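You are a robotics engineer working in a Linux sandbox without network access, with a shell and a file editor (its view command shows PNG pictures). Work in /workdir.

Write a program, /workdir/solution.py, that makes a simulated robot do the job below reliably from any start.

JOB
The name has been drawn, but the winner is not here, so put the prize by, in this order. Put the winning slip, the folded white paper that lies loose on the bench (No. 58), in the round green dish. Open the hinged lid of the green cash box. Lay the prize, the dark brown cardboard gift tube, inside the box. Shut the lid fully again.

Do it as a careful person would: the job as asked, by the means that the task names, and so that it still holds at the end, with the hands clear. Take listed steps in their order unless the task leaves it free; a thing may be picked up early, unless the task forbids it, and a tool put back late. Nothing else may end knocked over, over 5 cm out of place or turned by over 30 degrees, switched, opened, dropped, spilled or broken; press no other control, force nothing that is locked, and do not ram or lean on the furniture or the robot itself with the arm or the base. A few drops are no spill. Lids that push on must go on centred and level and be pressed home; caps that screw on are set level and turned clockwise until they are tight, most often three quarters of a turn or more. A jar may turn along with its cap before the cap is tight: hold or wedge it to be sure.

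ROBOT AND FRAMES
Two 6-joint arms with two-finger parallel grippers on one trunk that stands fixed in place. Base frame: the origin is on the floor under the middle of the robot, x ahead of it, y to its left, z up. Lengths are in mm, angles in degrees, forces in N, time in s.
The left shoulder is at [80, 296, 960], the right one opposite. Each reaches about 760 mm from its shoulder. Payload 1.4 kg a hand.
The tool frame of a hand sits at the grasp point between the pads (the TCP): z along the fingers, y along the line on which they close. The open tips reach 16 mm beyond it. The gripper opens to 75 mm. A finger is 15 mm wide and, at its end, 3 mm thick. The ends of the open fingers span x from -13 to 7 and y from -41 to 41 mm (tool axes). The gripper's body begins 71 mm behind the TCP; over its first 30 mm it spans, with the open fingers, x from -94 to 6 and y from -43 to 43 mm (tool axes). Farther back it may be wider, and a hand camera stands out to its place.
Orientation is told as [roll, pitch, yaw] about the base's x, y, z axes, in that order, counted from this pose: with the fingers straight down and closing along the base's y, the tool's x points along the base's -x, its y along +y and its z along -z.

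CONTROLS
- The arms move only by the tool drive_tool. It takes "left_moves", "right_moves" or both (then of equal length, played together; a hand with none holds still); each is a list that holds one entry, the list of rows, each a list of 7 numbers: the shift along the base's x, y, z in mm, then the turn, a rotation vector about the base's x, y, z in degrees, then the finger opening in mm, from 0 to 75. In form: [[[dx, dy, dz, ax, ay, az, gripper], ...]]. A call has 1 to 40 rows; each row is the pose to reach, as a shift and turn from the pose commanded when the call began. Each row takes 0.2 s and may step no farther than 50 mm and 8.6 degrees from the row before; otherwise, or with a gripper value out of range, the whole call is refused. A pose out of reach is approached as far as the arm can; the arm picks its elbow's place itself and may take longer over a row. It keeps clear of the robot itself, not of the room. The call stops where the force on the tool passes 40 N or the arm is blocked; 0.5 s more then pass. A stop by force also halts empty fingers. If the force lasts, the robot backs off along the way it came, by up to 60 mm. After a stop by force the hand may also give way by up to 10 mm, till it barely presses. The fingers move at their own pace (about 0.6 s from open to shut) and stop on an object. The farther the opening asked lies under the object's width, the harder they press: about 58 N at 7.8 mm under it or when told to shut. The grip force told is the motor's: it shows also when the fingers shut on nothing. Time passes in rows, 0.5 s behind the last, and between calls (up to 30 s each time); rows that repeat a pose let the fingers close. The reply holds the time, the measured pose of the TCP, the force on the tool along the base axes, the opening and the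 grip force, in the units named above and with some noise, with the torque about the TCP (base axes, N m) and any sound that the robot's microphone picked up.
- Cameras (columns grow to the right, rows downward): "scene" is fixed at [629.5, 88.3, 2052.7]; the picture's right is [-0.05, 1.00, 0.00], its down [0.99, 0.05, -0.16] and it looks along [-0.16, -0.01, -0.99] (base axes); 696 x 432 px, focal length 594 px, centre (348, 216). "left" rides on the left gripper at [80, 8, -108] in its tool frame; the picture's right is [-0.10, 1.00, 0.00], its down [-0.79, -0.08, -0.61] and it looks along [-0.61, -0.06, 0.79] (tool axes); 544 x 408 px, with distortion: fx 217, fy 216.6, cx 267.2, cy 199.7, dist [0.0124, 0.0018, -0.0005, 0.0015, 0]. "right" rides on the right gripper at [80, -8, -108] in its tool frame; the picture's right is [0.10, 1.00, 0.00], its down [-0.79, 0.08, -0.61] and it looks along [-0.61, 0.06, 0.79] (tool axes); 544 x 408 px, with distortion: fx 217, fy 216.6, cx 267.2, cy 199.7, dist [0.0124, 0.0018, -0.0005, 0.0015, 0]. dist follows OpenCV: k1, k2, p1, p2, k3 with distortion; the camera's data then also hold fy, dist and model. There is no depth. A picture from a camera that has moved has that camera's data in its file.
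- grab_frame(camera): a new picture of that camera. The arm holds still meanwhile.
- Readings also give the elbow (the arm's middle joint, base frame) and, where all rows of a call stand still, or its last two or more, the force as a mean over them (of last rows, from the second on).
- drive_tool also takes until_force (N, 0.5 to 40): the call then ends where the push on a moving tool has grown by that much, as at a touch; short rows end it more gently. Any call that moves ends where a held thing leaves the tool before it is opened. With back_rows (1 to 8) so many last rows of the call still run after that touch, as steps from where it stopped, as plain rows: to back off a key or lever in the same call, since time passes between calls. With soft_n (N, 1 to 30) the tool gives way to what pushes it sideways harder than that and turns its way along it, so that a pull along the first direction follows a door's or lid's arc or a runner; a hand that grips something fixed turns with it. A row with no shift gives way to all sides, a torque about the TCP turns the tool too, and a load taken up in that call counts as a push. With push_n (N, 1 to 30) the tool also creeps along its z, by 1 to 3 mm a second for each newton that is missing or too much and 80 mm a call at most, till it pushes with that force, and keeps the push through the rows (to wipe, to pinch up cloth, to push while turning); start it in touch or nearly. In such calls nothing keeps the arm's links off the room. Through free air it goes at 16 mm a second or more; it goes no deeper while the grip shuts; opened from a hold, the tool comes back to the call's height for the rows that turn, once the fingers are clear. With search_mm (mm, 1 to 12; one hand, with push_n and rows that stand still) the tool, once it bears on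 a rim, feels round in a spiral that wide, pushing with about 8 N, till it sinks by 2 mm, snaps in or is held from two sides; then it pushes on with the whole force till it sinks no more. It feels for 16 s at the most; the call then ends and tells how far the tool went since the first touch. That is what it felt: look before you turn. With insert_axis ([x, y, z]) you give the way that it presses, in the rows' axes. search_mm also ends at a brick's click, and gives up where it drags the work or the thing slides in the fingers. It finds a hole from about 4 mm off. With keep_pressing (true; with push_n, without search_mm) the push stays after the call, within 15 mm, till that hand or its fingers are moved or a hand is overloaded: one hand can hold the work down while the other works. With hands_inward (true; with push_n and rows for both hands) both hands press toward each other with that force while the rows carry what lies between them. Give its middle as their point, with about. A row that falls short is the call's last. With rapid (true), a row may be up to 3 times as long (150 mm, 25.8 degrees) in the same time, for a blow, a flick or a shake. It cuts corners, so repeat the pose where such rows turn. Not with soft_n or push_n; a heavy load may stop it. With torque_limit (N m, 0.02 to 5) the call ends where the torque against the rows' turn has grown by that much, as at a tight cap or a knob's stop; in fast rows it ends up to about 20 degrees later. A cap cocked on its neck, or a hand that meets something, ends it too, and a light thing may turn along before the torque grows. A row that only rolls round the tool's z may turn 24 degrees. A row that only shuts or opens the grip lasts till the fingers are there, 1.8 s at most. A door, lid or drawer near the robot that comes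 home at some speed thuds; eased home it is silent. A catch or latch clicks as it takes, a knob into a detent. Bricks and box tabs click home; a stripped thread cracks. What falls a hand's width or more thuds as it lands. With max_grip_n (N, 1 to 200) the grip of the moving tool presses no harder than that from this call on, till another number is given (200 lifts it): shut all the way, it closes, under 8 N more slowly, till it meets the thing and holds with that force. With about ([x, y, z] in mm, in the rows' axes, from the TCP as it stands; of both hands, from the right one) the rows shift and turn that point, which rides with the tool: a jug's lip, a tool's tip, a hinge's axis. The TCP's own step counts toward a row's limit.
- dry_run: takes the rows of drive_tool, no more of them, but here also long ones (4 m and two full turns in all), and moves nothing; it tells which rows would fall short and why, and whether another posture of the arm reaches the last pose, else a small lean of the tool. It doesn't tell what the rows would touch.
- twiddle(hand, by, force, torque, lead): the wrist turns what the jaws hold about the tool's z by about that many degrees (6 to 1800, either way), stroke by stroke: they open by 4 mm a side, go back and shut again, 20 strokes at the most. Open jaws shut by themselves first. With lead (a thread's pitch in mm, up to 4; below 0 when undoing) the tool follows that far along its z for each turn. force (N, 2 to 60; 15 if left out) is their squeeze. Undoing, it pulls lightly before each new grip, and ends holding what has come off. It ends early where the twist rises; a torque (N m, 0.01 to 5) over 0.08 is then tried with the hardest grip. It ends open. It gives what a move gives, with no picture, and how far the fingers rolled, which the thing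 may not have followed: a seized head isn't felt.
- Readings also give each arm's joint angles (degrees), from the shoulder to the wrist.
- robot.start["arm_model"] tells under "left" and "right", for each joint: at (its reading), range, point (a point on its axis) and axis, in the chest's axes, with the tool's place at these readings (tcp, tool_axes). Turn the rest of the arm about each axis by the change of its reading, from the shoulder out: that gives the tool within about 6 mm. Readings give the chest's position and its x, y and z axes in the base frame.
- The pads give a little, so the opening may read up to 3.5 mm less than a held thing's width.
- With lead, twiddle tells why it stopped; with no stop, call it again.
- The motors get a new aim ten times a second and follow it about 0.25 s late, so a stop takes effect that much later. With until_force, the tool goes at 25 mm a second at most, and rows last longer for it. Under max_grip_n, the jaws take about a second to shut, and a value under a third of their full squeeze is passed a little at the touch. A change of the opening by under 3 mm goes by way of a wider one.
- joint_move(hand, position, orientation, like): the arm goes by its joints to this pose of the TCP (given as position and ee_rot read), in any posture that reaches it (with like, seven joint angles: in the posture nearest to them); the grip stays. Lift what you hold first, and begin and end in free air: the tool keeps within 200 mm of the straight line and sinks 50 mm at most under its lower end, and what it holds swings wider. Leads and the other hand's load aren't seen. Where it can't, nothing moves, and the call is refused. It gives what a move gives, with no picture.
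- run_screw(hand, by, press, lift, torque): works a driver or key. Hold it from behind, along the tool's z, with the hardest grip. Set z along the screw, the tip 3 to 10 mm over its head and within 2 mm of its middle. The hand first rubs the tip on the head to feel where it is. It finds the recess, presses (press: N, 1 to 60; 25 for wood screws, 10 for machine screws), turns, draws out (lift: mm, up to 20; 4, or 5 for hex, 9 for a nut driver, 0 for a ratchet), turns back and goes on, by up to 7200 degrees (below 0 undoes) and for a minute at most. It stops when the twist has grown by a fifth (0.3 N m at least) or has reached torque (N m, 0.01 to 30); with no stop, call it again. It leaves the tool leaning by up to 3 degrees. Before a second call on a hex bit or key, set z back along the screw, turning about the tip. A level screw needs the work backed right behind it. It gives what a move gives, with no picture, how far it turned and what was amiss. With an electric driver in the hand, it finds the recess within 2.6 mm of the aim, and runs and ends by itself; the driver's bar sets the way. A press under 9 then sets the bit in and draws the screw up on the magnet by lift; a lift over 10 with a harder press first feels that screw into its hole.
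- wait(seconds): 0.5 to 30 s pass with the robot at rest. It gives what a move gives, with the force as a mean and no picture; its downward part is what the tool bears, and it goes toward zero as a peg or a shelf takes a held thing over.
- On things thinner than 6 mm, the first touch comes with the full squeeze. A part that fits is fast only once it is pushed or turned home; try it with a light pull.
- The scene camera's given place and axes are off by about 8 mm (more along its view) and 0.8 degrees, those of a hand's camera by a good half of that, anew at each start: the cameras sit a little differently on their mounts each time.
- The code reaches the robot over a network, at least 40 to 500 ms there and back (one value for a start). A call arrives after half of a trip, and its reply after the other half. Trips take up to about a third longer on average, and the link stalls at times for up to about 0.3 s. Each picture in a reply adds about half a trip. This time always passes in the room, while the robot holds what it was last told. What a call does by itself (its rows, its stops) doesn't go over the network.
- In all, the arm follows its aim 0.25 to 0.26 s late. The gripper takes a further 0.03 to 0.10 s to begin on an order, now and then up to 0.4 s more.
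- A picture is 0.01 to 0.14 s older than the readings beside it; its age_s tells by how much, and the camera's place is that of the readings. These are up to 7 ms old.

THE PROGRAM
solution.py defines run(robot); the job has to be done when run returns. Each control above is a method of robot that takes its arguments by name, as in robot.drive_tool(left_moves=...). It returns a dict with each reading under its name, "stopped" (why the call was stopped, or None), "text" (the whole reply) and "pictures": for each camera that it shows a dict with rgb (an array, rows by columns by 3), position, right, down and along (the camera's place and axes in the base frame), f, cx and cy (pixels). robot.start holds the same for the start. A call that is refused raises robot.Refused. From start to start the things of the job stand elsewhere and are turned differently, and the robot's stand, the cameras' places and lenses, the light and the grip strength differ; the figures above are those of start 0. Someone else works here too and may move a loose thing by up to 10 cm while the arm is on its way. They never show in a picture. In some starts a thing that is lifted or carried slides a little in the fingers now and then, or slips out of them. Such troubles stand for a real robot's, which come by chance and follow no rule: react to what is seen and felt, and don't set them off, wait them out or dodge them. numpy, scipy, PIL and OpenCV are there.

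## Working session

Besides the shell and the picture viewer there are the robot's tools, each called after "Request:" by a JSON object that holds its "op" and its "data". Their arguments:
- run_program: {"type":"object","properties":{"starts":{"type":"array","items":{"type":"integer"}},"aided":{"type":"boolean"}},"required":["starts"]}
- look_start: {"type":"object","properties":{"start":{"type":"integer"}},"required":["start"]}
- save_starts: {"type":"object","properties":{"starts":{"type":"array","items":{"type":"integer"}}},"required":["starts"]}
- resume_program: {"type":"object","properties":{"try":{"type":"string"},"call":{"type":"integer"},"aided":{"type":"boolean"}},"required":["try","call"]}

Start 0 reads:
t: 0.0
left_position: [299.4, 246.1, 884.0]
left_ee_rot: [0.3, -0.2, 0.0]
left_force: [-0.3, -0.1, 0.3]
left_torque: [0.0, -0.02, 0.0]
left_opening: 75.0
left_grasp_force: 0.1
left_joint angles: [10.9, 7.7, 0.0, 118.8, 53.4, 90.3, 10.9]
left_elbow: [111.9, 289.6, 1222.3]
right_position: [297.7, -246.9, 884.2]
right_ee_rot: [-0.5, 0.3, 0.0]
right_force: [-0.8, -0.4, 0.3]
right_torque: [-0.01, 0.01, 0.0]
right_opening: 75.0
right_grasp_force: 0.0
right_joint angles: [10.9, 7.7, 0.0, 118.7, 53.9, 90.5, 10.9]
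right_elbow: [113.4, -289.8, 1222.3]
chest position: [0.1, -0.0, 960.0]
chest axes: [[1.0, 0.0, 0.0], [0.0, 1.0, 0.0], [0.0, 0.0, 1.0]]
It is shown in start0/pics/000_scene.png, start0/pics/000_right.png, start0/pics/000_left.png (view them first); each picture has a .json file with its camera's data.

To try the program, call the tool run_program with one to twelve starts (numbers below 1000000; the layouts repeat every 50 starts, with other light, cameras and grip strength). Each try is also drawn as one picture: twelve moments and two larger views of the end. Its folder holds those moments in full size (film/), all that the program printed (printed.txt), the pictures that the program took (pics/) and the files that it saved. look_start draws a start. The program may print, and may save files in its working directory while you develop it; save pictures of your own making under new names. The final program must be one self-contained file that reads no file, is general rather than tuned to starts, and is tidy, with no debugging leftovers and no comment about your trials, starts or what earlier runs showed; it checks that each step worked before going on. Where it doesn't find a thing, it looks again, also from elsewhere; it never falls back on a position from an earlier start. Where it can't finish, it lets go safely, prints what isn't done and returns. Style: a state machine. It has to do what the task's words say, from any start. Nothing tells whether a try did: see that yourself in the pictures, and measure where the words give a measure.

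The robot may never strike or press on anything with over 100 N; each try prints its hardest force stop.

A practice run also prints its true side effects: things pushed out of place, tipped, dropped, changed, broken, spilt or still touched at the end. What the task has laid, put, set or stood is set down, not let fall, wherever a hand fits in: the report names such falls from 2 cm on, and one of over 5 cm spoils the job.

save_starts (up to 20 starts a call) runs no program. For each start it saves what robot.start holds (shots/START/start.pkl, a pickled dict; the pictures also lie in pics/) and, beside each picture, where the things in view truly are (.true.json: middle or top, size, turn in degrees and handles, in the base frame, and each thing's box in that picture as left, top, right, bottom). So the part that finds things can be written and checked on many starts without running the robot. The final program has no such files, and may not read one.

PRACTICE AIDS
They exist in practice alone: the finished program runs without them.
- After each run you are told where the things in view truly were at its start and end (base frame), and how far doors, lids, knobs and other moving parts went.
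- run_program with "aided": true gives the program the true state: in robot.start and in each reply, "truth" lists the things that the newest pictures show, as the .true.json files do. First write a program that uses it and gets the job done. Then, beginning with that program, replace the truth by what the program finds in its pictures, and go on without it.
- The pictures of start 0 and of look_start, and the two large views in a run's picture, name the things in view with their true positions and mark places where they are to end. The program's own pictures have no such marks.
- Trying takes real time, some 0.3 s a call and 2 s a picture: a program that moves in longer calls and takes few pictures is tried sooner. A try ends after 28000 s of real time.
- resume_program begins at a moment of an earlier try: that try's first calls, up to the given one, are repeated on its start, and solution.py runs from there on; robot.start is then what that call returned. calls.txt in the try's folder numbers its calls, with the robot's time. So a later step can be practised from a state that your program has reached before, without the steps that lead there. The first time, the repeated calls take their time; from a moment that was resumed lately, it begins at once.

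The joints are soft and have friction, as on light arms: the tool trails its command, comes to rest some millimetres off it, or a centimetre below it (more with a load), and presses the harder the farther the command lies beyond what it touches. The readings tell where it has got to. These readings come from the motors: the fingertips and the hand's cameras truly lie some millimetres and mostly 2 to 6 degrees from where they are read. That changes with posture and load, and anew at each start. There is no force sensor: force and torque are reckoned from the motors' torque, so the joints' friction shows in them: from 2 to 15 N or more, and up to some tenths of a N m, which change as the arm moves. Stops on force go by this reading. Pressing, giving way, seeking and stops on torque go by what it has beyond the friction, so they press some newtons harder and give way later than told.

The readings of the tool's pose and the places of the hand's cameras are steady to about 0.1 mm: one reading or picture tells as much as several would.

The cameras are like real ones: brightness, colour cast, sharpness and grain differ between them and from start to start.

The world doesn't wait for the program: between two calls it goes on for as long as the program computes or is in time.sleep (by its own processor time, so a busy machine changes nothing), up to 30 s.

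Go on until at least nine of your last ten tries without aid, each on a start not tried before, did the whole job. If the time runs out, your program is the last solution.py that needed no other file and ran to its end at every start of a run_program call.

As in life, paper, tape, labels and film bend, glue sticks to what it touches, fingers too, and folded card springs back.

```bash
cd /workdir; ls -laR . | head -50; cat start0/pics/*.json; nproc; python3 -c "import cv2, scipy, numpy; print(cv2.__version__, scipy.__version__, numpy.__version__)"
```

```text
.:
total 16
drwxr-xr-x  4 agent agent 4096 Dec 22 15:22 .
drwxr-xr-x 22 root  root  4096 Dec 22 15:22 ..
drwxr-xr-x  2 agent agent 4096 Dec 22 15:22 pics
drwxr-xr-x  3 agent agent 4096 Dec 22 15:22 start0

./pics:
total 8
drwxr-xr-x 2 agent agent 4096 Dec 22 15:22 .
drwxr-xr-x 4 agent agent 4096 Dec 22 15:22 ..

./start0:
total 12
drwxr-xr-x 3 agent agent 4096 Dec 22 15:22 .
drwxr-xr-x 4 agent agent 4096 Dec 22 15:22 ..
drwxr-xr-x 2 agent agent 4096 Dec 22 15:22 pics

./start0/pics:
total 960
drwxr-xr-x 2 agent agent   4096 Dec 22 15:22 .
drwxr-xr-x 3 agent agent   4096 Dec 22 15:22 ..
-rw-r--r-- 1 agent agent    274 Jan  1  1970 000_left.json
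-rw-r--r-- 1 agent agent 273874 Jan  1  1970 000_left.png
-rw-r--r-- 1 agent agent    275 Jan  1  1970 000_right.json
-rw-r--r-- 1 agent agent 275977 Jan  1  1970 000_right.png
-rw-r--r-- 1 agent agent    195 Jan  1  1970 000_scene.json
-rw-r--r-- 1 agent agent 407541 Jan  1  1970 000_scene.png
{"position": [219.1, 253.8, 991.7], "right": [0.0977, 0.9952, 0.0057], "down": [0.7848, -0.0806, 0.6146], "along": [0.6121, -0.0556, -0.7889], "f": 217.0, "cx": 267.2, "cy": 199.7, "fy": 216.6, "dist": [0.0124, 0.0018, -0.0005, 0.0015, 0], "model": "radial", "age_s": 0.043}{"position": [218.8, -253.1, 993.4], "right": [-0.0978, 0.9952, -0.0077], "down": [0.7897, 0.0822, 0.6079], "along": [0.6056, 0.0534, -0.7939], "f": 217.0, "cx": 267.2, "cy": 199.7, "fy": 216.6, "dist": [0.0124, 0.0018, -0.0005, 0.0015, 0], "model": "radial", "age_s": 0.035}{"position": [629.5, 88.3, 2052.7], "right": [-0.0504, 0.9987, 0.0], "down": [0.9856, 0.0498, -0.1616], "along": [-0.1614, -0.0081, -0.9869], "f": 593.5, "cx": 348.0, "cy": 216.0, "age_s": 0.036}2
4.12.0 1.16.1 2.3.5
```

View /workdir/start0/pics/000_scene.png

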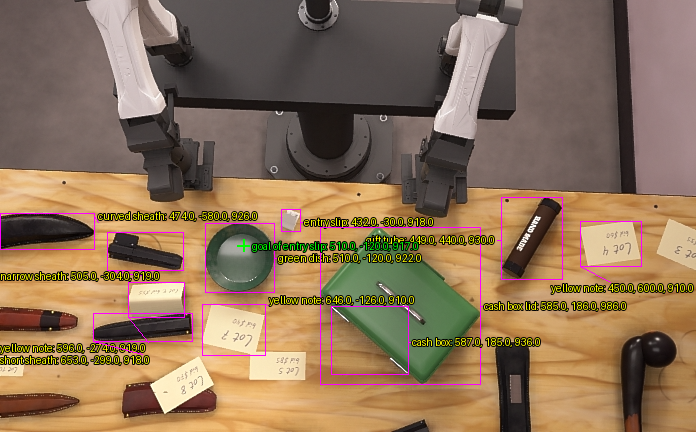

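View /workdir/start0/pics/000_right.png

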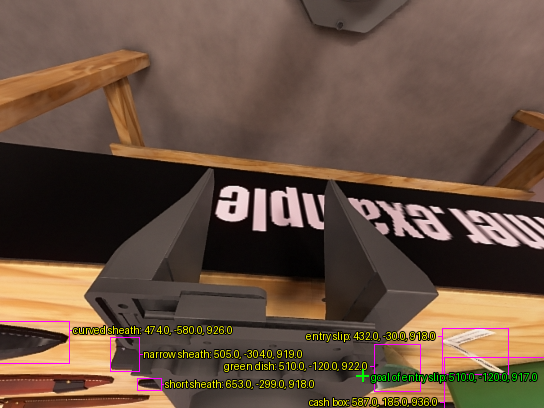

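View /workdir/start0/pics/000_left.png

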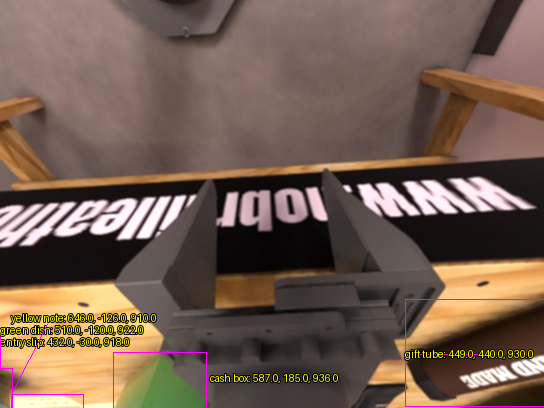

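Request:
{"op": "save_starts", "data": {"starts": [0,1,2,3,4,5,6,7,8,9,10,11,12,13,14,15,16,17,18,19]}}

```text
shots/0: start.pkl, pics/000_scene.true.json, pics/000_right.true.json, pics/000_left.true.json
shots/1: start.pkl, pics/000_scene.true.json, pics/000_right.true.json, pics/000_left.true.json
shots/2: start.pkl, pics/000_scene.true.json, pics/000_right.true.json, pics/000_left.true.json
shots/3: start.pkl, pics/000_scene.true.json, pics/000_right.true.json, pics/000_left.true.json
shots/4: start.pkl, pics/000_scene.true.json, pics/000_right.true.json, pics/000_left.true.json
shots/5: start.pkl, pics/000_scene.true.json, pics/000_right.true.json, pics/000_left.true.json
shots/6: start.pkl, pics/000_scene.true.json, pics/000_right.true.json, pics/000_left.true.json
shots/7: start.pkl, pics/000_scene.true.json, pics/000_right.true.json, pics/000_left.true.json
shots/8: start.pkl, pics/000_scene.true.json, pics/000_right.true.json, pics/000_left.true.json
shots/9: start.pkl, pics/000_scene.true.json, pics/000_right.true.json, pics/000_left.true.json
shots/10: start.pkl, pics/000_scene.true.json, pics/000_right.true.json, pics/000_left.true.json
shots/11: start.pkl, pics/000_scene.true.json, pics/000_right.true.json, pics/000_left.true.json
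shots/12: start.pkl, pics/000_scene.true.json, pics/000_right.true.json, pics/000_left.true.json
shots/13: start.pkl, pics/000_scene.true.json, pics/000_right.true.json, pics/000_left.true.json
shots/14: start.pkl, pics/000_scene.true.json, pics/000_right.true.json, pics/000_left.true.json
shots/15: start.pkl, pics/000_scene.true.json, pics/000_right.true.json, pics/000_left.true.json
shots/16: start.pkl, pics/000_scene.true.json, pics/000_right.true.json, pics/000_left.true.json
shots/17: start.pkl, pics/000_scene.true.json, pics/000_right.true.json, pics/000_left.true.json
shots/18: start.pkl, pics/000_scene.true.json, pics/000_right.true.json, pics/000_left.true.json
shots/19: start.pkl, pics/000_scene.true.json, pics/000_right.true.json, pics/000_left.true.json
```

```bash
cd /workdir; ls -R shots | head -30; cat shots/0/pics/*scene*.true.json
```

```text
shots:
0
1
10
11
12
13
14
15
16
17
18
19
2
3
4
5
6
7
8
9

shots/0:
pics
start.pkl

shots/0/pics:
000_left.json
000_left.png
000_left.true.json
{"time_s": 0.0, "things": [{"name": "entry slip", "centre": [432.0, -30.0, 918.0], "corners": [[453.0, -23.0, 910.0], [417.0, -11.0, 910.0], [408.0, -35.0, 910.0], [444.0, -48.0, 910.0]], "top_z": 939.0, "own_corners": [[408.0, -35.0, 910.0], [420.0, -40.0, 939.0], [429.0, -15.0, 939.0], [417.0, -11.0, 910.0]], "lies_open": 0.61, "box": [281, 209, 300, 231]}, {"name": "green dish", "centre": [510.0, -120.0, 922.0], "size": [132.0, 129.0, 24.0], "yaw": -90.0, "tilt": 0, "foot_top_z": [910.0, 934.0], "box": [205, 223, 274, 292]}, {"name": "cash box lid", "centre": [585.0, 186.0, 986.0], "handles": [[519.0, 239.0, 970.0]], "moves": "turns", "axis": [0.62, 0.78, 0.0], "pivot": [654.0, 132.0, 964.0], "now": -0.0, "shut_open": [0.0, 105.0], "box": [320, 227, 480, 384]}, {"name":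 "gift tube", "centre": [449.0, 440.0, 930.0], "size": [163.0, 40.0, 40.0], "yaw": -30.0, "tilt": 0, "foot_top_z": [910.0, 950.0], "box": [501, 197, 562, 279]}, {"name": "narrow sheath", "centre": [505.0, -304.0, 919.0], "size": [141.0, 53.0, 19.0], "yaw": -99.0, "tilt": 0, "foot_top_z": [910.0, 929.0], "box": [107, 232, 183, 270]}, {"name": "cash box", "centre": [587.0, 185.0, 936.0], "size": [250.0, 168.0, 53.0], "yaw": -128.0, "tilt": 0, "foot_top_z": [910.0, 963.0], "box": [331, 306, 408, 374]}, {"name": "yellow note", "centre": [596.0, -274.0, 919.0], "corners": [[631.0, -322.0, 910.0], [622.0, -222.0, 910.0], [561.0, -228.0, 910.0], [570.0, -327.0, 910.0]], "top_z": 933.0, "own_corners": [[561.0, -228.0, 910.0], [570.0, -327.0, 910.0], [631.0, -322.0, 910.0], [622.0, -222.0, 910.0]], "lies_open": 0.94, "box": [128, 282, 184, 317]}, {"name": "short sheath", "centre": [653.0, -299.0, 918.0], "size": [186.0, 40.0, 16.0], "yaw": 99.0, "tilt": 0, "foot_top_z": [910.0, 926.0], "box": [93, 313, 192, 341]}, {"name": "yellow note", "centre": [646.0, -126.0, 910.0], "corners": [[693.0, -81.0, 911.0], [618.0, -68.0, 910.0], [600.0, -171.0, 910.0], [674.0, -184.0, 910.0]], "top_z": 911.0, "own_corners": [[618.0, -68.0, 910.0], [600.0, -171.0, 910.0], [674.0, -184.0, 910.0], [693.0, -81.0, 911.0]], "lies_open": 1.0, "box": [202, 304, 265, 355]}, {"name": "yellow note", "centre": [450.0, 600.0, 910.0], "corners": [[497.0, 555.0, 910.0], [478.0, 658.0, 910.0], [404.0, 645.0, 910.0], [422.0, 542.0, 910.0]], "top_z": 910.0, "own_corners": [[404.0, 645.0, 910.0], [422.0, 542.0, 910.0], [497.0, 555.0, 910.0], [478.0, 658.0, 910.0]], "lies_open": 1.0, "box": [580, 221, 641, 266]}, {"name": "curved sheath", "centre": [474.0, -580.0, 926.0], "size": [326.0, 126.0, 33.0], "yaw": -79.0, "tilt":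 0, "foot_top_z": [910.0, 943.0], "box": [0, 213, 94, 249]}]}
```

Request:
{"op": "save_starts", "data": {"starts": [20,21,22,23,24,25,26,27,28,29,30,31,32,33,34,35,36,37,38,39]}}

```text
shots/20: start.pkl, pics/000_scene.true.json, pics/000_right.true.json, pics/000_left.true.json
shots/21: start.pkl, pics/000_scene.true.json, pics/000_right.true.json, pics/000_left.true.json
shots/22: start.pkl, pics/000_scene.true.json, pics/000_right.true.json, pics/000_left.true.json
shots/23: start.pkl, pics/000_scene.true.json, pics/000_right.true.json, pics/000_left.true.json
shots/24: start.pkl, pics/000_scene.true.json, pics/000_right.true.json, pics/000_left.true.json
shots/25: start.pkl, pics/000_scene.true.json, pics/000_right.true.json, pics/000_left.true.json
shots/26: start.pkl, pics/000_scene.true.json, pics/000_right.true.json, pics/000_left.true.json
shots/27: start.pkl, pics/000_scene.true.json, pics/000_right.true.json, pics/000_left.true.json
shots/28: start.pkl, pics/000_scene.true.json, pics/000_right.true.json, pics/000_left.true.json
shots/29: start.pkl, pics/000_scene.true.json, pics/000_right.true.json, pics/000_left.true.json
shots/30: start.pkl, pics/000_scene.true.json, pics/000_right.true.json, pics/000_left.true.json
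shots/31: start.pkl, pics/000_scene.true.json, pics/000_right.true.json, pics/000_left.true.json
shots/32: start.pkl, pics/000_scene.true.json, pics/000_right.true.json, pics/000_left.true.json
shots/33: start.pkl, pics/000_scene.true.json, pics/000_right.true.json, pics/000_left.true.json
shots/34: start.pkl, pics/000_scene.true.json, pics/000_right.true.json, pics/000_left.true.json
shots/35: start.pkl, pics/000_scene.true.json, pics/000_right.true.json, pics/000_left.true.json
shots/36: start.pkl, pics/000_scene.true.json, pics/000_right.true.json, pics/000_left.true.json
shots/37: start.pkl, pics/000_scene.true.json, pics/000_right.true.json, pics/000_left.true.json
shots/38: start.pkl, pics/000_scene.true.json, pics/000_right.true.json, pics/000_left.true.json
shots/39: start.pkl, pics/000_scene.true.json, pics/000_right.true.json, pics/000_left.true.json
```

```bash
cd /workdir; mkdir -p dev; cat > dev/summ.py <<'E'
import json,pickle,sys,glob,os
import numpy as np
for s in sorted(int(x) for x in os.listdir('shots')):
    T={}
    for c in ['left','right','scene']:
        for t in json.load(open(f'shots/{s}/pics/000_{c}.true.json'))['things']: T[t['name']]=t
    st=pickle.load(open(f'shots/{s}/start.pkl','rb'))
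    g=lambda n,*k:[T.get(n,{}).get(x) for x in k]
    print(s,'slip',g('entry slip','centre','top_z','lies_open'),'dish',g('green dish','centre','size'),'tube',g('gift tube','centre','size','yaw'))
    print('    box',g('cash box','centre','size','yaw'),'lid',g('cash box lid','handles','axis','pivot','shut_open'), st['pictures']['scene']['position'],st['pictures']['scene']['f'], st['left_position'])
E
python3 dev/summ.py | sed 's/\.0\b//g'; python3 - <<'E'
import pickle
st=pickle.load(open('/workdir/shots/0/start.pkl','rb'))
for k,v in st.items():
    if k=='pictures':
        for c,p in v.items(): print(c,{a:b for a,b in p.items() if a!='rgb'})
    else: print(k,':',v)
E
```

```text
0 slip [[432, -30, 918], 939, 0.61] dish [[510, -120, 922], [132, 129, 24]] tube [[449, 440, 930], [163, 40, 40], -30]
    box [[587, 185, 936], [250, 168, 53], -128] lid [[[519, 239, 970]], [0.62, 0.78, 0], [654, 132, 964], [0, 105]] [ 629.5   88.3 2052.7] 593.5 [299.4, 246.1, 884]
1 slip [[482, -130, 918], 939, 0.61] dish [[519, -227, 922], [132, 129, 24]] tube [[476, 335, 930], [163, 40, 40], 96]
    box [[583, 63, 936], [250, 168, 53], -88] lid [[[496, 60, 970]], [-0.04, 1, 0], [669, 66, 964], [0, 105]] [ 387.1  -60.  2031.6] 469 [305.8, 300.4, 885.7]
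2 slip [[432, -30, 918], 939, 0.61] dish [[510, -120, 922], [132, 129, 24]] tube [[494, 336, 930], [163, 40, 40], 175]
    box [[486, 135, 936], [250, 168, 53], -5] lid [[[479, 48, 970]], [-1, 0.08, 0], [493, 221, 964], [0, 105]] [ 264.1  248.8 1965.5] 593.5 [290.3, 378.1, 886.1]
3 slip [[432, -80, 918], 939, 0.61] dish [[489, -192, 922], [132, 129, 24]] tube [[414, 404, 930], [163, 40, 40], 37]
    box [[519, 55, 936], [250, 168, 53], 10] lid [[[534, -31, 970]], [-0.98, -0.18, 0], [504, 140, 964], [0, 105]] [ 229.    17.3 1997.1] 593.5 [299, 246.3, 885.9]
4 slip [[482, -80, 918], 939, 0.61] dish [[510, -189, 922], [132, 129, 24]] tube [[459, 343, 930], [163, 40, 40], -100]
    box [[563, 103, 936], [250, 168, 53], -92] lid [[[476, 106, 970]], [0.03, 1, 0], [649, 100, 964], [0, 105]] [ 438.4  -21.4 2036.3] 417.6 [304, 300.6, 886.3]
5 slip [[432, -80, 918], 939, 0.61] dish [[453, -174, 922], [132, 129, 24]] tube [[506, 335, 930], [163, 40, 40], 176]
    box [[616, 159, 936], [250, 168, 53], -95] lid [[[529, 167, 970]], [0.09, 1, 0], [702, 151, 964], [0, 105]] [ 639.7  -38.1 2035.4] 593.5 [298.7, 243.7, 885.2]
6 slip [[382, -30, 918], 939, 0.61] dish [[475, -97, 922], [132, 129, 24]] tube [[399, 373, 930], [163, 40, 40], -4]
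    box [[584, 166, 936], [250, 168, 53], 22] lid [[[616, 85, 970]], [-0.93, -0.37, 0], [552, 246, 964], [0, 105]] [ 532.6  295.4 2034.6] 584.2 [305.9, 302.4, 1032.9]
7 slip [[382, -30, 918], 939, 0.61] dish [[402, -143, 922], [132, 129, 24]] tube [[410, 427, 930], [163, 40, 40], -41]
    box [[555, 155, 936], [250, 168, 53], -1] lid [[[554, 68, 970]], [-1, 0.01, 0], [556, 241, 964], [0, 105]] [ 531.1   35.7 2110.3] 593.5 [305.4, 302.4, 1032.5]
8 slip [[382, -30, 918], 939, 0.61] dish [[458, -140, 922], [132, 129, 24]] tube [[417, 373, 930], [163, 40, 40], 148]
    box [[542, 171, 936], [250, 168, 53], 88] lid [[[629, 168, 970]], [-0.04, -1, 0], [456, 174, 964], [0, 105]] [ 292.3 -234.1 2057.9] 593.5 [305.8, 302.8, 1032.9]
9 slip [[432, -180, 918], 939, 0.61] dish [[510, -270, 922], [132, 129, 24]] tube [[391, 144, 930], [163, 40, 40], -66]
    box [[605, 68, 936], [250, 168, 53], 170] lid [[[620, 154, 970]], [0.99, -0.17, 0], [590, -17, 964], [0, 105]] [ 574.2 -307.1 1992.8] 551.1 [292.1, 377.4, 884.6]
10 slip [[432, -30, 918], 939, 0.61] dish [[500, -145, 922], [132, 129, 24]] tube [[497, 393, 930], [163, 40, 40], -147]
    box [[637, 194, 936], [250, 168, 53], -6] lid [[[628, 108, 970]], [-0.99, 0.11, 0], [646, 279, 964], [0, 105]] [ 218.   152.8 2006. ] 593.5 [298.7, 246.6, 886.1]
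11 slip [[432, -130, 918], 939, 0.61] dish [[499, -247, 922], [132, 129, 24]] tube [[453, 329, 930], [163, 40, 40], 108]
    box [[570, 86, 936], [250, 168, 53], -111] lid [[[489, 117, 970]], [0.35, 0.94, 0], [651, 56, 964], [0, 105]] [ 552.1  127.5 1996.1] 593.5 [303.1, 245.6, 886.9]
12 slip [[432, -80, 918], 939, 0.61] dish [[467, -175, 922], [132, 129, 24]] tube [[497, 387, 930], [163, 40, 40], 153]
    box [[574, 127, 936], [250, 168, 53], 9] lid [[[587, 41, 970]], [-0.99, -0.15, 0], [561, 212, 964], [0, 105]] [ 515.9  366.9 1986.3] 471.5 [302.6, 300.2, 888.7]
13 slip [[432, -130, 918], 939, 0.61] dish [[445, -227, 922], [132, 129, 24]] tube [[457, 254, 930], [163, 40, 40], -168]
    box [[534, 43, 936], [250, 168, 53], 59] lid [[[608, -2, 970]], [-0.52, -0.86, 0], [460, 88, 964], [0, 105]] [ 447.9 -119.4 2035. ] 559 [294, 376.3, 884.8]
14 slip [[382, -30, 918], 939, 0.61] dish [[460, -120, 922], [132, 129, 24]] tube [[413, 422, 930], [163, 40, 40], 14]
    box [[518, 228, 936], [250, 168, 53], -87] lid [[[431, 224, 970]], [-0.05, 1, 0], [604, 232, 964], [0, 105]] [ 379.6 -383.4 2022.6] 568.9 [305.4, 301.9, 1032.6]
15 slip [[482, -130, 918], 939, 0.61] dish [[560, -220, 922], [132, 129, 24]] tube [[502, 326, 930], [163, 40, 40], 32]
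    box [[535, 131, 936], [250, 168, 53], -11] lid [[[519, 45, 970]], [-0.98, 0.18, 0], [551, 216, 964], [0, 105]] [ 601.   323.3 1973.1] 525.8 [307.2, 303.1, 885.1]
16 slip [[482, -80, 918], 939, 0.61] dish [[576, -132, 922], [132, 129, 24]] tube [[421, 204, 930], [163, 40, 40], 96]
    box [[559, 260, 936], [250, 168, 53], 87] lid [[[646, 256, 970]], [-0.04, -1, 0], [473, 264, 964], [0, 105]] [ 181.7 -177.2 1949.3] 423.2 [300, 245.9, 885.5]
17 slip [[432, 20, 918], 939, 0.61] dish [[446, -81, 922], [132, 129, 24]] tube [[491, 440, 930], [163, 40, 40], -155]
    box [[668, 212, 936], [250, 168, 53], 85] lid [[[755, 205, 970]], [-0.08, -1, 0], [582, 219, 964], [0, 105]] [ 534.1   53.1 2052.7] 554.5 [299.4, 244.1, 884.8]
18 slip [[432, -80, 918], 939, 0.61] dish [[483, -185, 922], [132, 129, 24]] tube [[367, 238, 930], [163, 40, 40], -93]
    box [[527, 172, 936], [250, 168, 53], 90] lid [[[614, 171, 970]], [-0.01, -1, 0], [441, 173, 964], [0, 105]] [ 145.9  -75.7 1971.8] 504.5 [238.3, 461.3, 1034.4]
19 slip [[382, -30, 918], 939, 0.61] dish [[438, -138, 922], [132, 129, 24]] tube [[372, 463, 930], [163, 40, 40], -126]
    box [[542, 171, 936], [250, 168, 53], 85] lid [[[629, 163, 970]], [-0.09, -1, 0], [456, 179, 964], [0, 105]] [ 689.6 -212.4 2065.2] 593.5 [305.5, 298.6, 1033.5]
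20 slip [[432, -80, 918], 939, 0.61] dish [[502, -196, 922], [132, 129, 24]] tube [[412, 378, 930], [163, 40, 40], 78]
    box [None, None, None] lid [[[601, 66, 970]], [-0.99, -0.1, 0], [583, 239, 964], [0, 105]] [ 252.   250.2 1993.8] 499.5 [236.4, 463.3, 1034.5]
21 slip [[382, -130, 918], 939, 0.61] dish [[432, -245, 922], [132, 129, 24]] tube [[376, 269, 930], [163, 40, 40], -13]
    box [[589, 44, 936], [250, 168, 53], -7] lid [[[579, -42, 970]], [-0.99, 0.12, 0], [599, 129, 964], [0, 105]] [ 316.   -89.9 2044.4] 449.5 [305.7, 297.7, 1033.4]
22 slip [[432, -80, 918], 939, 0.61] dish [[406, -197, 922], [132, 129, 24]] tube [[457, 409, 930], [163, 40, 40], -18]
    box [[577, 116, 936], [250, 168, 53], 118] lid [[[654, 156, 970]], [0.46, -0.89, 0], [501, 76, 964], [0, 105]] [ 260.7   56.9 2065.8] 554.7 [302.9, 246.2, 886.1]
23 slip [[482, -80, 918], 939, 0.61] dish [[573, -160, 922], [132, 129, 24]] tube [[521, 416, 930], [163, 40, 40], -43]
    box [[510, 80, 936], [250, 168, 53], -10] lid [[[494, -6, 970]], [-0.98, 0.18, 0], [525, 165, 964], [0, 105]] [ 398.1  -85.2 2044.9] 558.4 [306.3, 298.1, 884.2]
24 slip [[432, -80, 918], 939, 0.61] dish [[510, -170, 922], [132, 129, 24]] tube [[418, 390, 930], [163, 40, 40], -136]
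    box [[604, 74, 936], [250, 168, 53], 172] lid [[[617, 160, 970]], [0.99, -0.15, 0], [591, -11, 964], [0, 105]] [ 290.6  418.9 1972.6] 429.1 [298.5, 244, 885.1]
25 slip [[482, -30, 918], 939, 0.61] dish [[565, -131, 922], [132, 129, 24]] tube [[540, 417, 930], [163, 40, 40], 86]
    box [[521, 121, 936], [250, 168, 53], 7] lid [[[531, 35, 970]], [-0.99, -0.11, 0], [511, 206, 964], [0, 105]] [ 183.1  116.3 2030.9] 593.5 [302.7, 299.9, 890.7]
26 slip [[382, -30, 918], 939, 0.61] dish [[427, -131, 922], [132, 129, 24]] tube [[345, 400, 930], [163, 40, 40], 88]
    box [[528, 188, 936], [250, 168, 53], 71] lid [[[611, 160, 970]], [-0.32, -0.95, 0], [446, 215, 964], [0, 105]] [ 788.2   12.3 2030.5] 588.3 [302.8, 302.3, 1032.9]
27 slip [[432, -280, 918], 939, 0.61] dish [[466, -398, 922], [132, 129, 24]] tube [[489, 171, 930], [163, 40, 40], 21]
    box [[673, -75, 936], [250, 168, 53], 85] lid [[[760, -83, 970]], [-0.09, -1, 0], [587, -67, 964], [0, 105]] [ 591.9  -86.9 2045. ] 514.1 [298.4, 246.5, 885.3]
28 slip [[382, -130, 918], 939, 0.61] dish [[369, -232, 922], [132, 129, 24]] tube [[479, 296, 930], [163, 40, 40], 8]
    box [[574, 132, 936], [250, 168, 53], 171] lid [[[588, 218, 970]], [0.99, -0.16, 0], [560, 47, 964], [0, 105]] [ 709.    45.  1976.4] 500 [313.2, 300.5, 1033.1]
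29 slip [[382, -130, 918], 939, 0.61] dish [[394, -232, 922], [132, 129, 24]] tube [[453, 346, 930], [163, 40, 40], -82]
    box [[589, 70, 936], [250, 168, 53], 13] lid [[[609, -15, 970]], [-0.97, -0.23, 0], [569, 154, 964], [0, 105]] [ 765.   96. 2017.] 548.1 [305.7, 300.3, 1032.9]
30 slip [[382, -80, 918], 939, 0.61] dish [[417, -185, 922], [132, 129, 24]] tube [[374, 345, 930], [163, 40, 40], -129]
    box [[494, 53, 936], [250, 168, 53], -88] lid [[[407, 51, 970]], [-0.03, 1, 0], [580, 55, 964], [0, 105]] [ 270.5 -234.1 2050.1] 593.5 [303.1, 299.8, 1032.9]
31 slip [[432, -30, 918], 939, 0.61] dish [[469, -137, 922], [132, 129, 24]] tube [[467, 381, 930], [163, 40, 40], -164]
    box [[531, 161, 936], [250, 168, 53], 13] lid [[[550, 76, 970]], [-0.98, -0.22, 0], [512, 245, 964], [0, 105]] [ 405.   391.9 1986.3] 518.8 [237.9, 461.3, 1034]
32 slip [[432, -80, 918], 939, 0.61] dish [[523, -185, 922], [132, 129, 24]] tube [[397, 339, 930], [163, 40, 40], -111]
    box [None, None, None] lid [[[639, 222, 970]], [0.98, -0.19, 0], [605, 53, 964], [0, 105]] [ 472.6  334.2 2019.1] 500.7 [238.2, 460.6, 1033.8]
33 slip [[482, -130, 918], 939, 0.61] dish [[536, -219, 922], [132, 129, 24]] tube [[453, 353, 930], [163, 40, 40], 87]
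    box [[672, 59, 936], [250, 168, 53], 166] lid [[[694, 143, 970]], [0.97, -0.25, 0], [651, -24, 964], [0, 105]] [ 523.4  152.7 2076.1] 433.6 [302.7, 302, 885.7]
34 slip [[382, -130, 918], 939, 0.61] dish [[481, -175, 922], [132, 129, 24]] tube [[352, 278, 930], [163, 40, 40], 78]
    box [[525, 71, 936], [250, 168, 53], -11] lid [[[509, -14, 970]], [-0.98, 0.19, 0], [541, 155, 964], [0, 105]] [ 347.6 -350.5 2010. ] 571.7 [305.7, 300.2, 1033.2]
35 slip [[382, -30, 918], 939, 0.61] dish [[460, -120, 922], [132, 129, 24]] tube [[409, 303, 930], [163, 40, 40], -150]
    box [[532, 109, 936], [250, 168, 53], -1] lid [[[531, 22, 970]], [-1, 0.01, 0], [533, 195, 964], [0, 105]] [ 283.1  -93.1 2043.8] 520.6 [305.9, 303.5, 1033.3]
36 slip [[382, -30, 918], 939, 0.61] dish [[463, -147, 922], [132, 129, 24]] tube [[410, 414, 930], [163, 40, 40], 168]
    box [[563, 173, 936], [250, 168, 53], 125] lid [[[634, 224, 970]], [0.58, -0.81, 0], [493, 123, 964], [0, 105]] [ 447.4  118.3 2113.8] 440.2 [237, 463.1, 1034.4]
37 slip [[532, -80, 918], 939, 0.61] dish [[509, -175, 922], [132, 129, 24]] tube [[518, 358, 930], [163, 40, 40], 170]
    box [[569, 88, 936], [250, 168, 53], -91] lid [[[482, 90, 970]], [0.02, 1, 0], [655, 86, 964], [0, 105]] [ 252.9   -3.8 1983.6] 492.3 [307, 299.7, 886.1]
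38 slip [[382, -30, 918], 939, 0.61] dish [[433, -141, 922], [132, 129, 24]] tube [[374, 445, 930], [163, 40, 40], 59]
    box [[439, 248, 936], [250, 168, 53], 9] lid [[[452, 162, 970]], [-0.99, -0.15, 0], [426, 333, 964], [0, 105]] [ 393.6  119.5 2123.3] 593.5 [306.1, 301.9, 1033.4]
39 slip [[432, -130, 918], 939, 0.61] dish [[399, -234, 922], [132, 129, 24]] tube [[409, 290, 930], [163, 40, 40], -41]
    box [None, None, None] lid [[[432, -38, 970]], [-0.97, 0.24, 0], [473, 131, 964], [0, 105]] [ 188.3 -175.  2025.7] 499.3 [238.3, 461.6, 1034.1]
stopped : None
text : t: 0.0
left_position: [299.4, 246.1, 884.0]
left_ee_rot: [0.3, -0.2, 0.0]
left_force: [-0.3, -0.1, 0.3]
left_torque: [0.0, -0.02, 0.0]
left_opening: 75.0
left_grasp_force: 0.1
left_joint angles: [10.9, 7.7, 0.0, 118.8, 53.4, 90.3, 10.9]
left_elbow: [111.9, 289.6, 1222.3]
right_position: [297.7, -246.9, 884.2]
right_ee_rot: [-0.5, 0.3, 0.0]
right_force: [-0.8, -0.4, 0.3]
right_torque: [-0.01, 0.01, 0.0]
right_opening: 75.0
right_grasp_force: 0.0
right_joint angles: [10.9, 7.7, 0.0, 118.7, 53.9, 90.5, 10.9]
right_elbow: [113.4, -289.8, 1222.3]
chest position: [0.1, -0.0, 960.0]
chest axes: [[1.0, 0.0, 0.0], [0.0, 1.0, 0.0], [0.0, 0.0, 1.0]]
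t : 0.0
left_position : [299.4, 246.1, 884.0]
left_ee_rot : [0.3, -0.2, 0.0]
left_force : [-0.3, -0.1, 0.3]
left_torque : [0.0, -0.02, 0.0]
left_opening : 75.0
left_grasp_force : 0.1
left_joint angles : [10.9, 7.7, 0.0, 118.8, 53.4, 90.3, 10.9]
left_elbow : [111.9, 289.6, 1222.3]
right_position : [297.7, -246.9, 884.2]
right_ee_rot : [-0.5, 0.3, 0.0]
right_force : [-0.8, -0.4, 0.3]
right_torque : [-0.01, 0.01, 0.0]
right_opening : 75.0
right_grasp_force : 0.0
right_joint angles : [10.9, 7.7, 0.0, 118.7, 53.9, 90.5, 10.9]
right_elbow : [113.4, -289.8, 1222.3]
chest position : [0.1, -0.0, 960.0]
chest axes : [[1.0, 0.0, 0.0], [0.0, 1.0, 0.0], [0.0, 0.0, 1.0]]
scene {'position': array([ 629.5,   88.3, 2052.7]), 'right': array([-0.0504,  0.9987,  0.    ]), 'down': array([ 0.9856,  0.0498, -0.1616]), 'along': array([-0.1614, -0.0081, -0.9869]), 'f': 593.5, 'cx': 348.0, 'cy': 216.0, 'age_s': 0.036}
right {'position': array([ 218.8, -253.1,  993.4]), 'right': array([-0.0978,  0.9952, -0.0077]), 'down': array([0.7897, 0.0822, 0.6079]), 'along': array([ 0.6056,  0.0534, -0.7939]), 'f': 217.0, 'cx': 267.2, 'cy': 199.7, 'fy': 216.6, 'dist': array([ 0.0124,  0.0018, -0.0005,  0.0015,  0.    ]), 'model': 'radial', 'age_s': 0.035}
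left {'position': array([219.1, 253.8, 991.7]), 'right': array([0.0977, 0.9952, 0.0057]), 'down': array([ 0.7848, -0.0806,  0.6146]), 'along': array([ 0.6121, -0.0556, -0.7889]), 'f': 217.0, 'cx': 267.2, 'cy': 199.7, 'fy': 216.6, 'dist': array([ 0.0124,  0.0018, -0.0005,  0.0015,  0.    ]), 'model': 'radial', 'age_s': 0.043}
arm_model : {'left': {'at': [10.94, 7.71, 0.0, 118.76, 53.41, 90.28, 10.9], 'range': [[-148.0, 173.0], [-88.0, 118.0], [0.0, 0.0], [2.0, 175.0], [-88.0, 88.0], [2.0, 178.0], [-118.0, 118.0]], 'point': [[60.0, 300.0, -40.9], [79.6, 296.2, 0.0], [79.6, 296.2, 0.0], [114.4, 289.5, 261.6], [342.9, 245.3, 164.3], [381.8, 237.8, 90.4], [343.1, 245.5, 55.0]], 'axis': [[0.0, 0.0, -1.0], [0.1897, 0.9818, 0.0], [0.0, 0.0, 0.0], [0.1897, 0.9818, 0.0], [0.1897, 0.9818, 0.0], [0.9818, -0.1897, 0.0022], [-0.0031, -0.0044, 1.0]], 'slides': [False, False, False, False, False, False, False], 'tcp': [299.5, 246.1, -76.2], 'tool_axes': [[-1.0, 0.0006, -0.0031], [0.0005, 1.0, 0.0044], [0.0031, 0.0044, -1.0]]}, 'right': {'at': [10.93, 7.75, 0.0, 118.71, 53.91, 90.46, 10.95], 'range': [[-148.0, 173.0], [-88.0, 118.0], [0.0, 0.0], [2.0, 175.0], [-88.0, 88.0], [2.0, 178.0], [-118.0, 118.0]], 'point': [[60.0, -300.0, -40.9], [79.6, -296.2, 0.0], [79.6, -296.2, 0.0], [114.6, -289.4, 261.6], [343.1, -245.3, 164.3], [381.4, -237.9, 90.0], [342.4, -245.7, 55.0]], 'axis': [[0.0, 0.0, 1.0], [-0.1896, 0.9819, 0.0], [0.0, 0.0, 0.0], [-0.1896, 0.9819, 0.0], [-0.1896, 0.9819, 0.0], [-0.9818, -0.1896, 0.0063], [-0.0046, -0.009, -0.9999]], 'slides': [False, False, False, False, False, False, False], 'tcp': [297.8, -246.9, -75.8], 'tool_axes': [[-1.0, 0.0003, 0.0046], [0.0003, 1.0, -0.009], [-0.0046, -0.009, -0.9999]]}}
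```

Request:
{"op": "save_starts", "data": {"starts": [40,41,42,43,44,45,46,47,48,49]}}

```text
shots/40: start.pkl, pics/000_scene.true.json, pics/000_right.true.json, pics/000_left.true.json
shots/41: start.pkl, pics/000_scene.true.json, pics/000_right.true.json, pics/000_left.true.json
shots/42: start.pkl, pics/000_scene.true.json, pics/000_right.true.json, pics/000_left.true.json
shots/43: start.pkl, pics/000_scene.true.json, pics/000_right.true.json, pics/000_left.true.json
shots/44: start.pkl, pics/000_scene.true.json, pics/000_right.true.json, pics/000_left.true.json
shots/45: start.pkl, pics/000_scene.true.json, pics/000_right.true.json, pics/000_left.true.json
shots/46: start.pkl, pics/000_scene.true.json, pics/000_right.true.json, pics/000_left.true.json
shots/47: start.pkl, pics/000_scene.true.json, pics/000_right.true.json, pics/000_left.true.json
shots/48: start.pkl, pics/000_scene.true.json, pics/000_right.true.json, pics/000_left.true.json
shots/49: start.pkl, pics/000_scene.true.json, pics/000_right.true.json, pics/000_left.true.json
```

```bash
cd /workdir; cat > dev/mont.py <<'E'
import sys,cv2,numpy as np
def mont(files,out,cols=2,scale=1.0,labels=None):
    ims=[]
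    for i,f in enumerate(files):
        im=cv2.imread(f) if isinstance(f,str) else f.copy()
        if scale!=1: im=cv2.resize(im,None,fx=scale,fy=scale,interpolation=cv2.INTER_AREA if scale<1 else cv2.INTER_CUBIC)
        lab=labels[i] if labels else (f[-28:] if isinstance(f,str) else str(i))
        cv2.putText(im,lab,(4,14),0,0.45,(0,255,255),1)
        ims.append(im)
    h=max(i.shape[0] for i in ims);w=max(i.shape[1] for i in ims)
    rows=(len(ims)+cols-1)//cols
    M=np.zeros((rows*h,cols*w,3),np.uint8)
    for k,i in enumerate(ims): M[k//cols*h:k//cols*h+i.shape[0],k%cols*w:k%cols*w+i.shape[1]]=i
    cv2.imwrite(out,M)
if __name__=='__main__':
    mont(sys.argv[4:],sys.argv[1],int(sys.argv[2]),float(sys.argv[3]))
E
python3 dev/mont.py dev/m1.png 3 1 shots/{1,2,3,4,6,8,9,16,17}/pics/000_scene.png; python3 dev/mont.py dev/m2.png 3 1 shots/{18,20,22,24,27,28,33,38,39}/pics/000_scene.png
```

```text
(no output)
```

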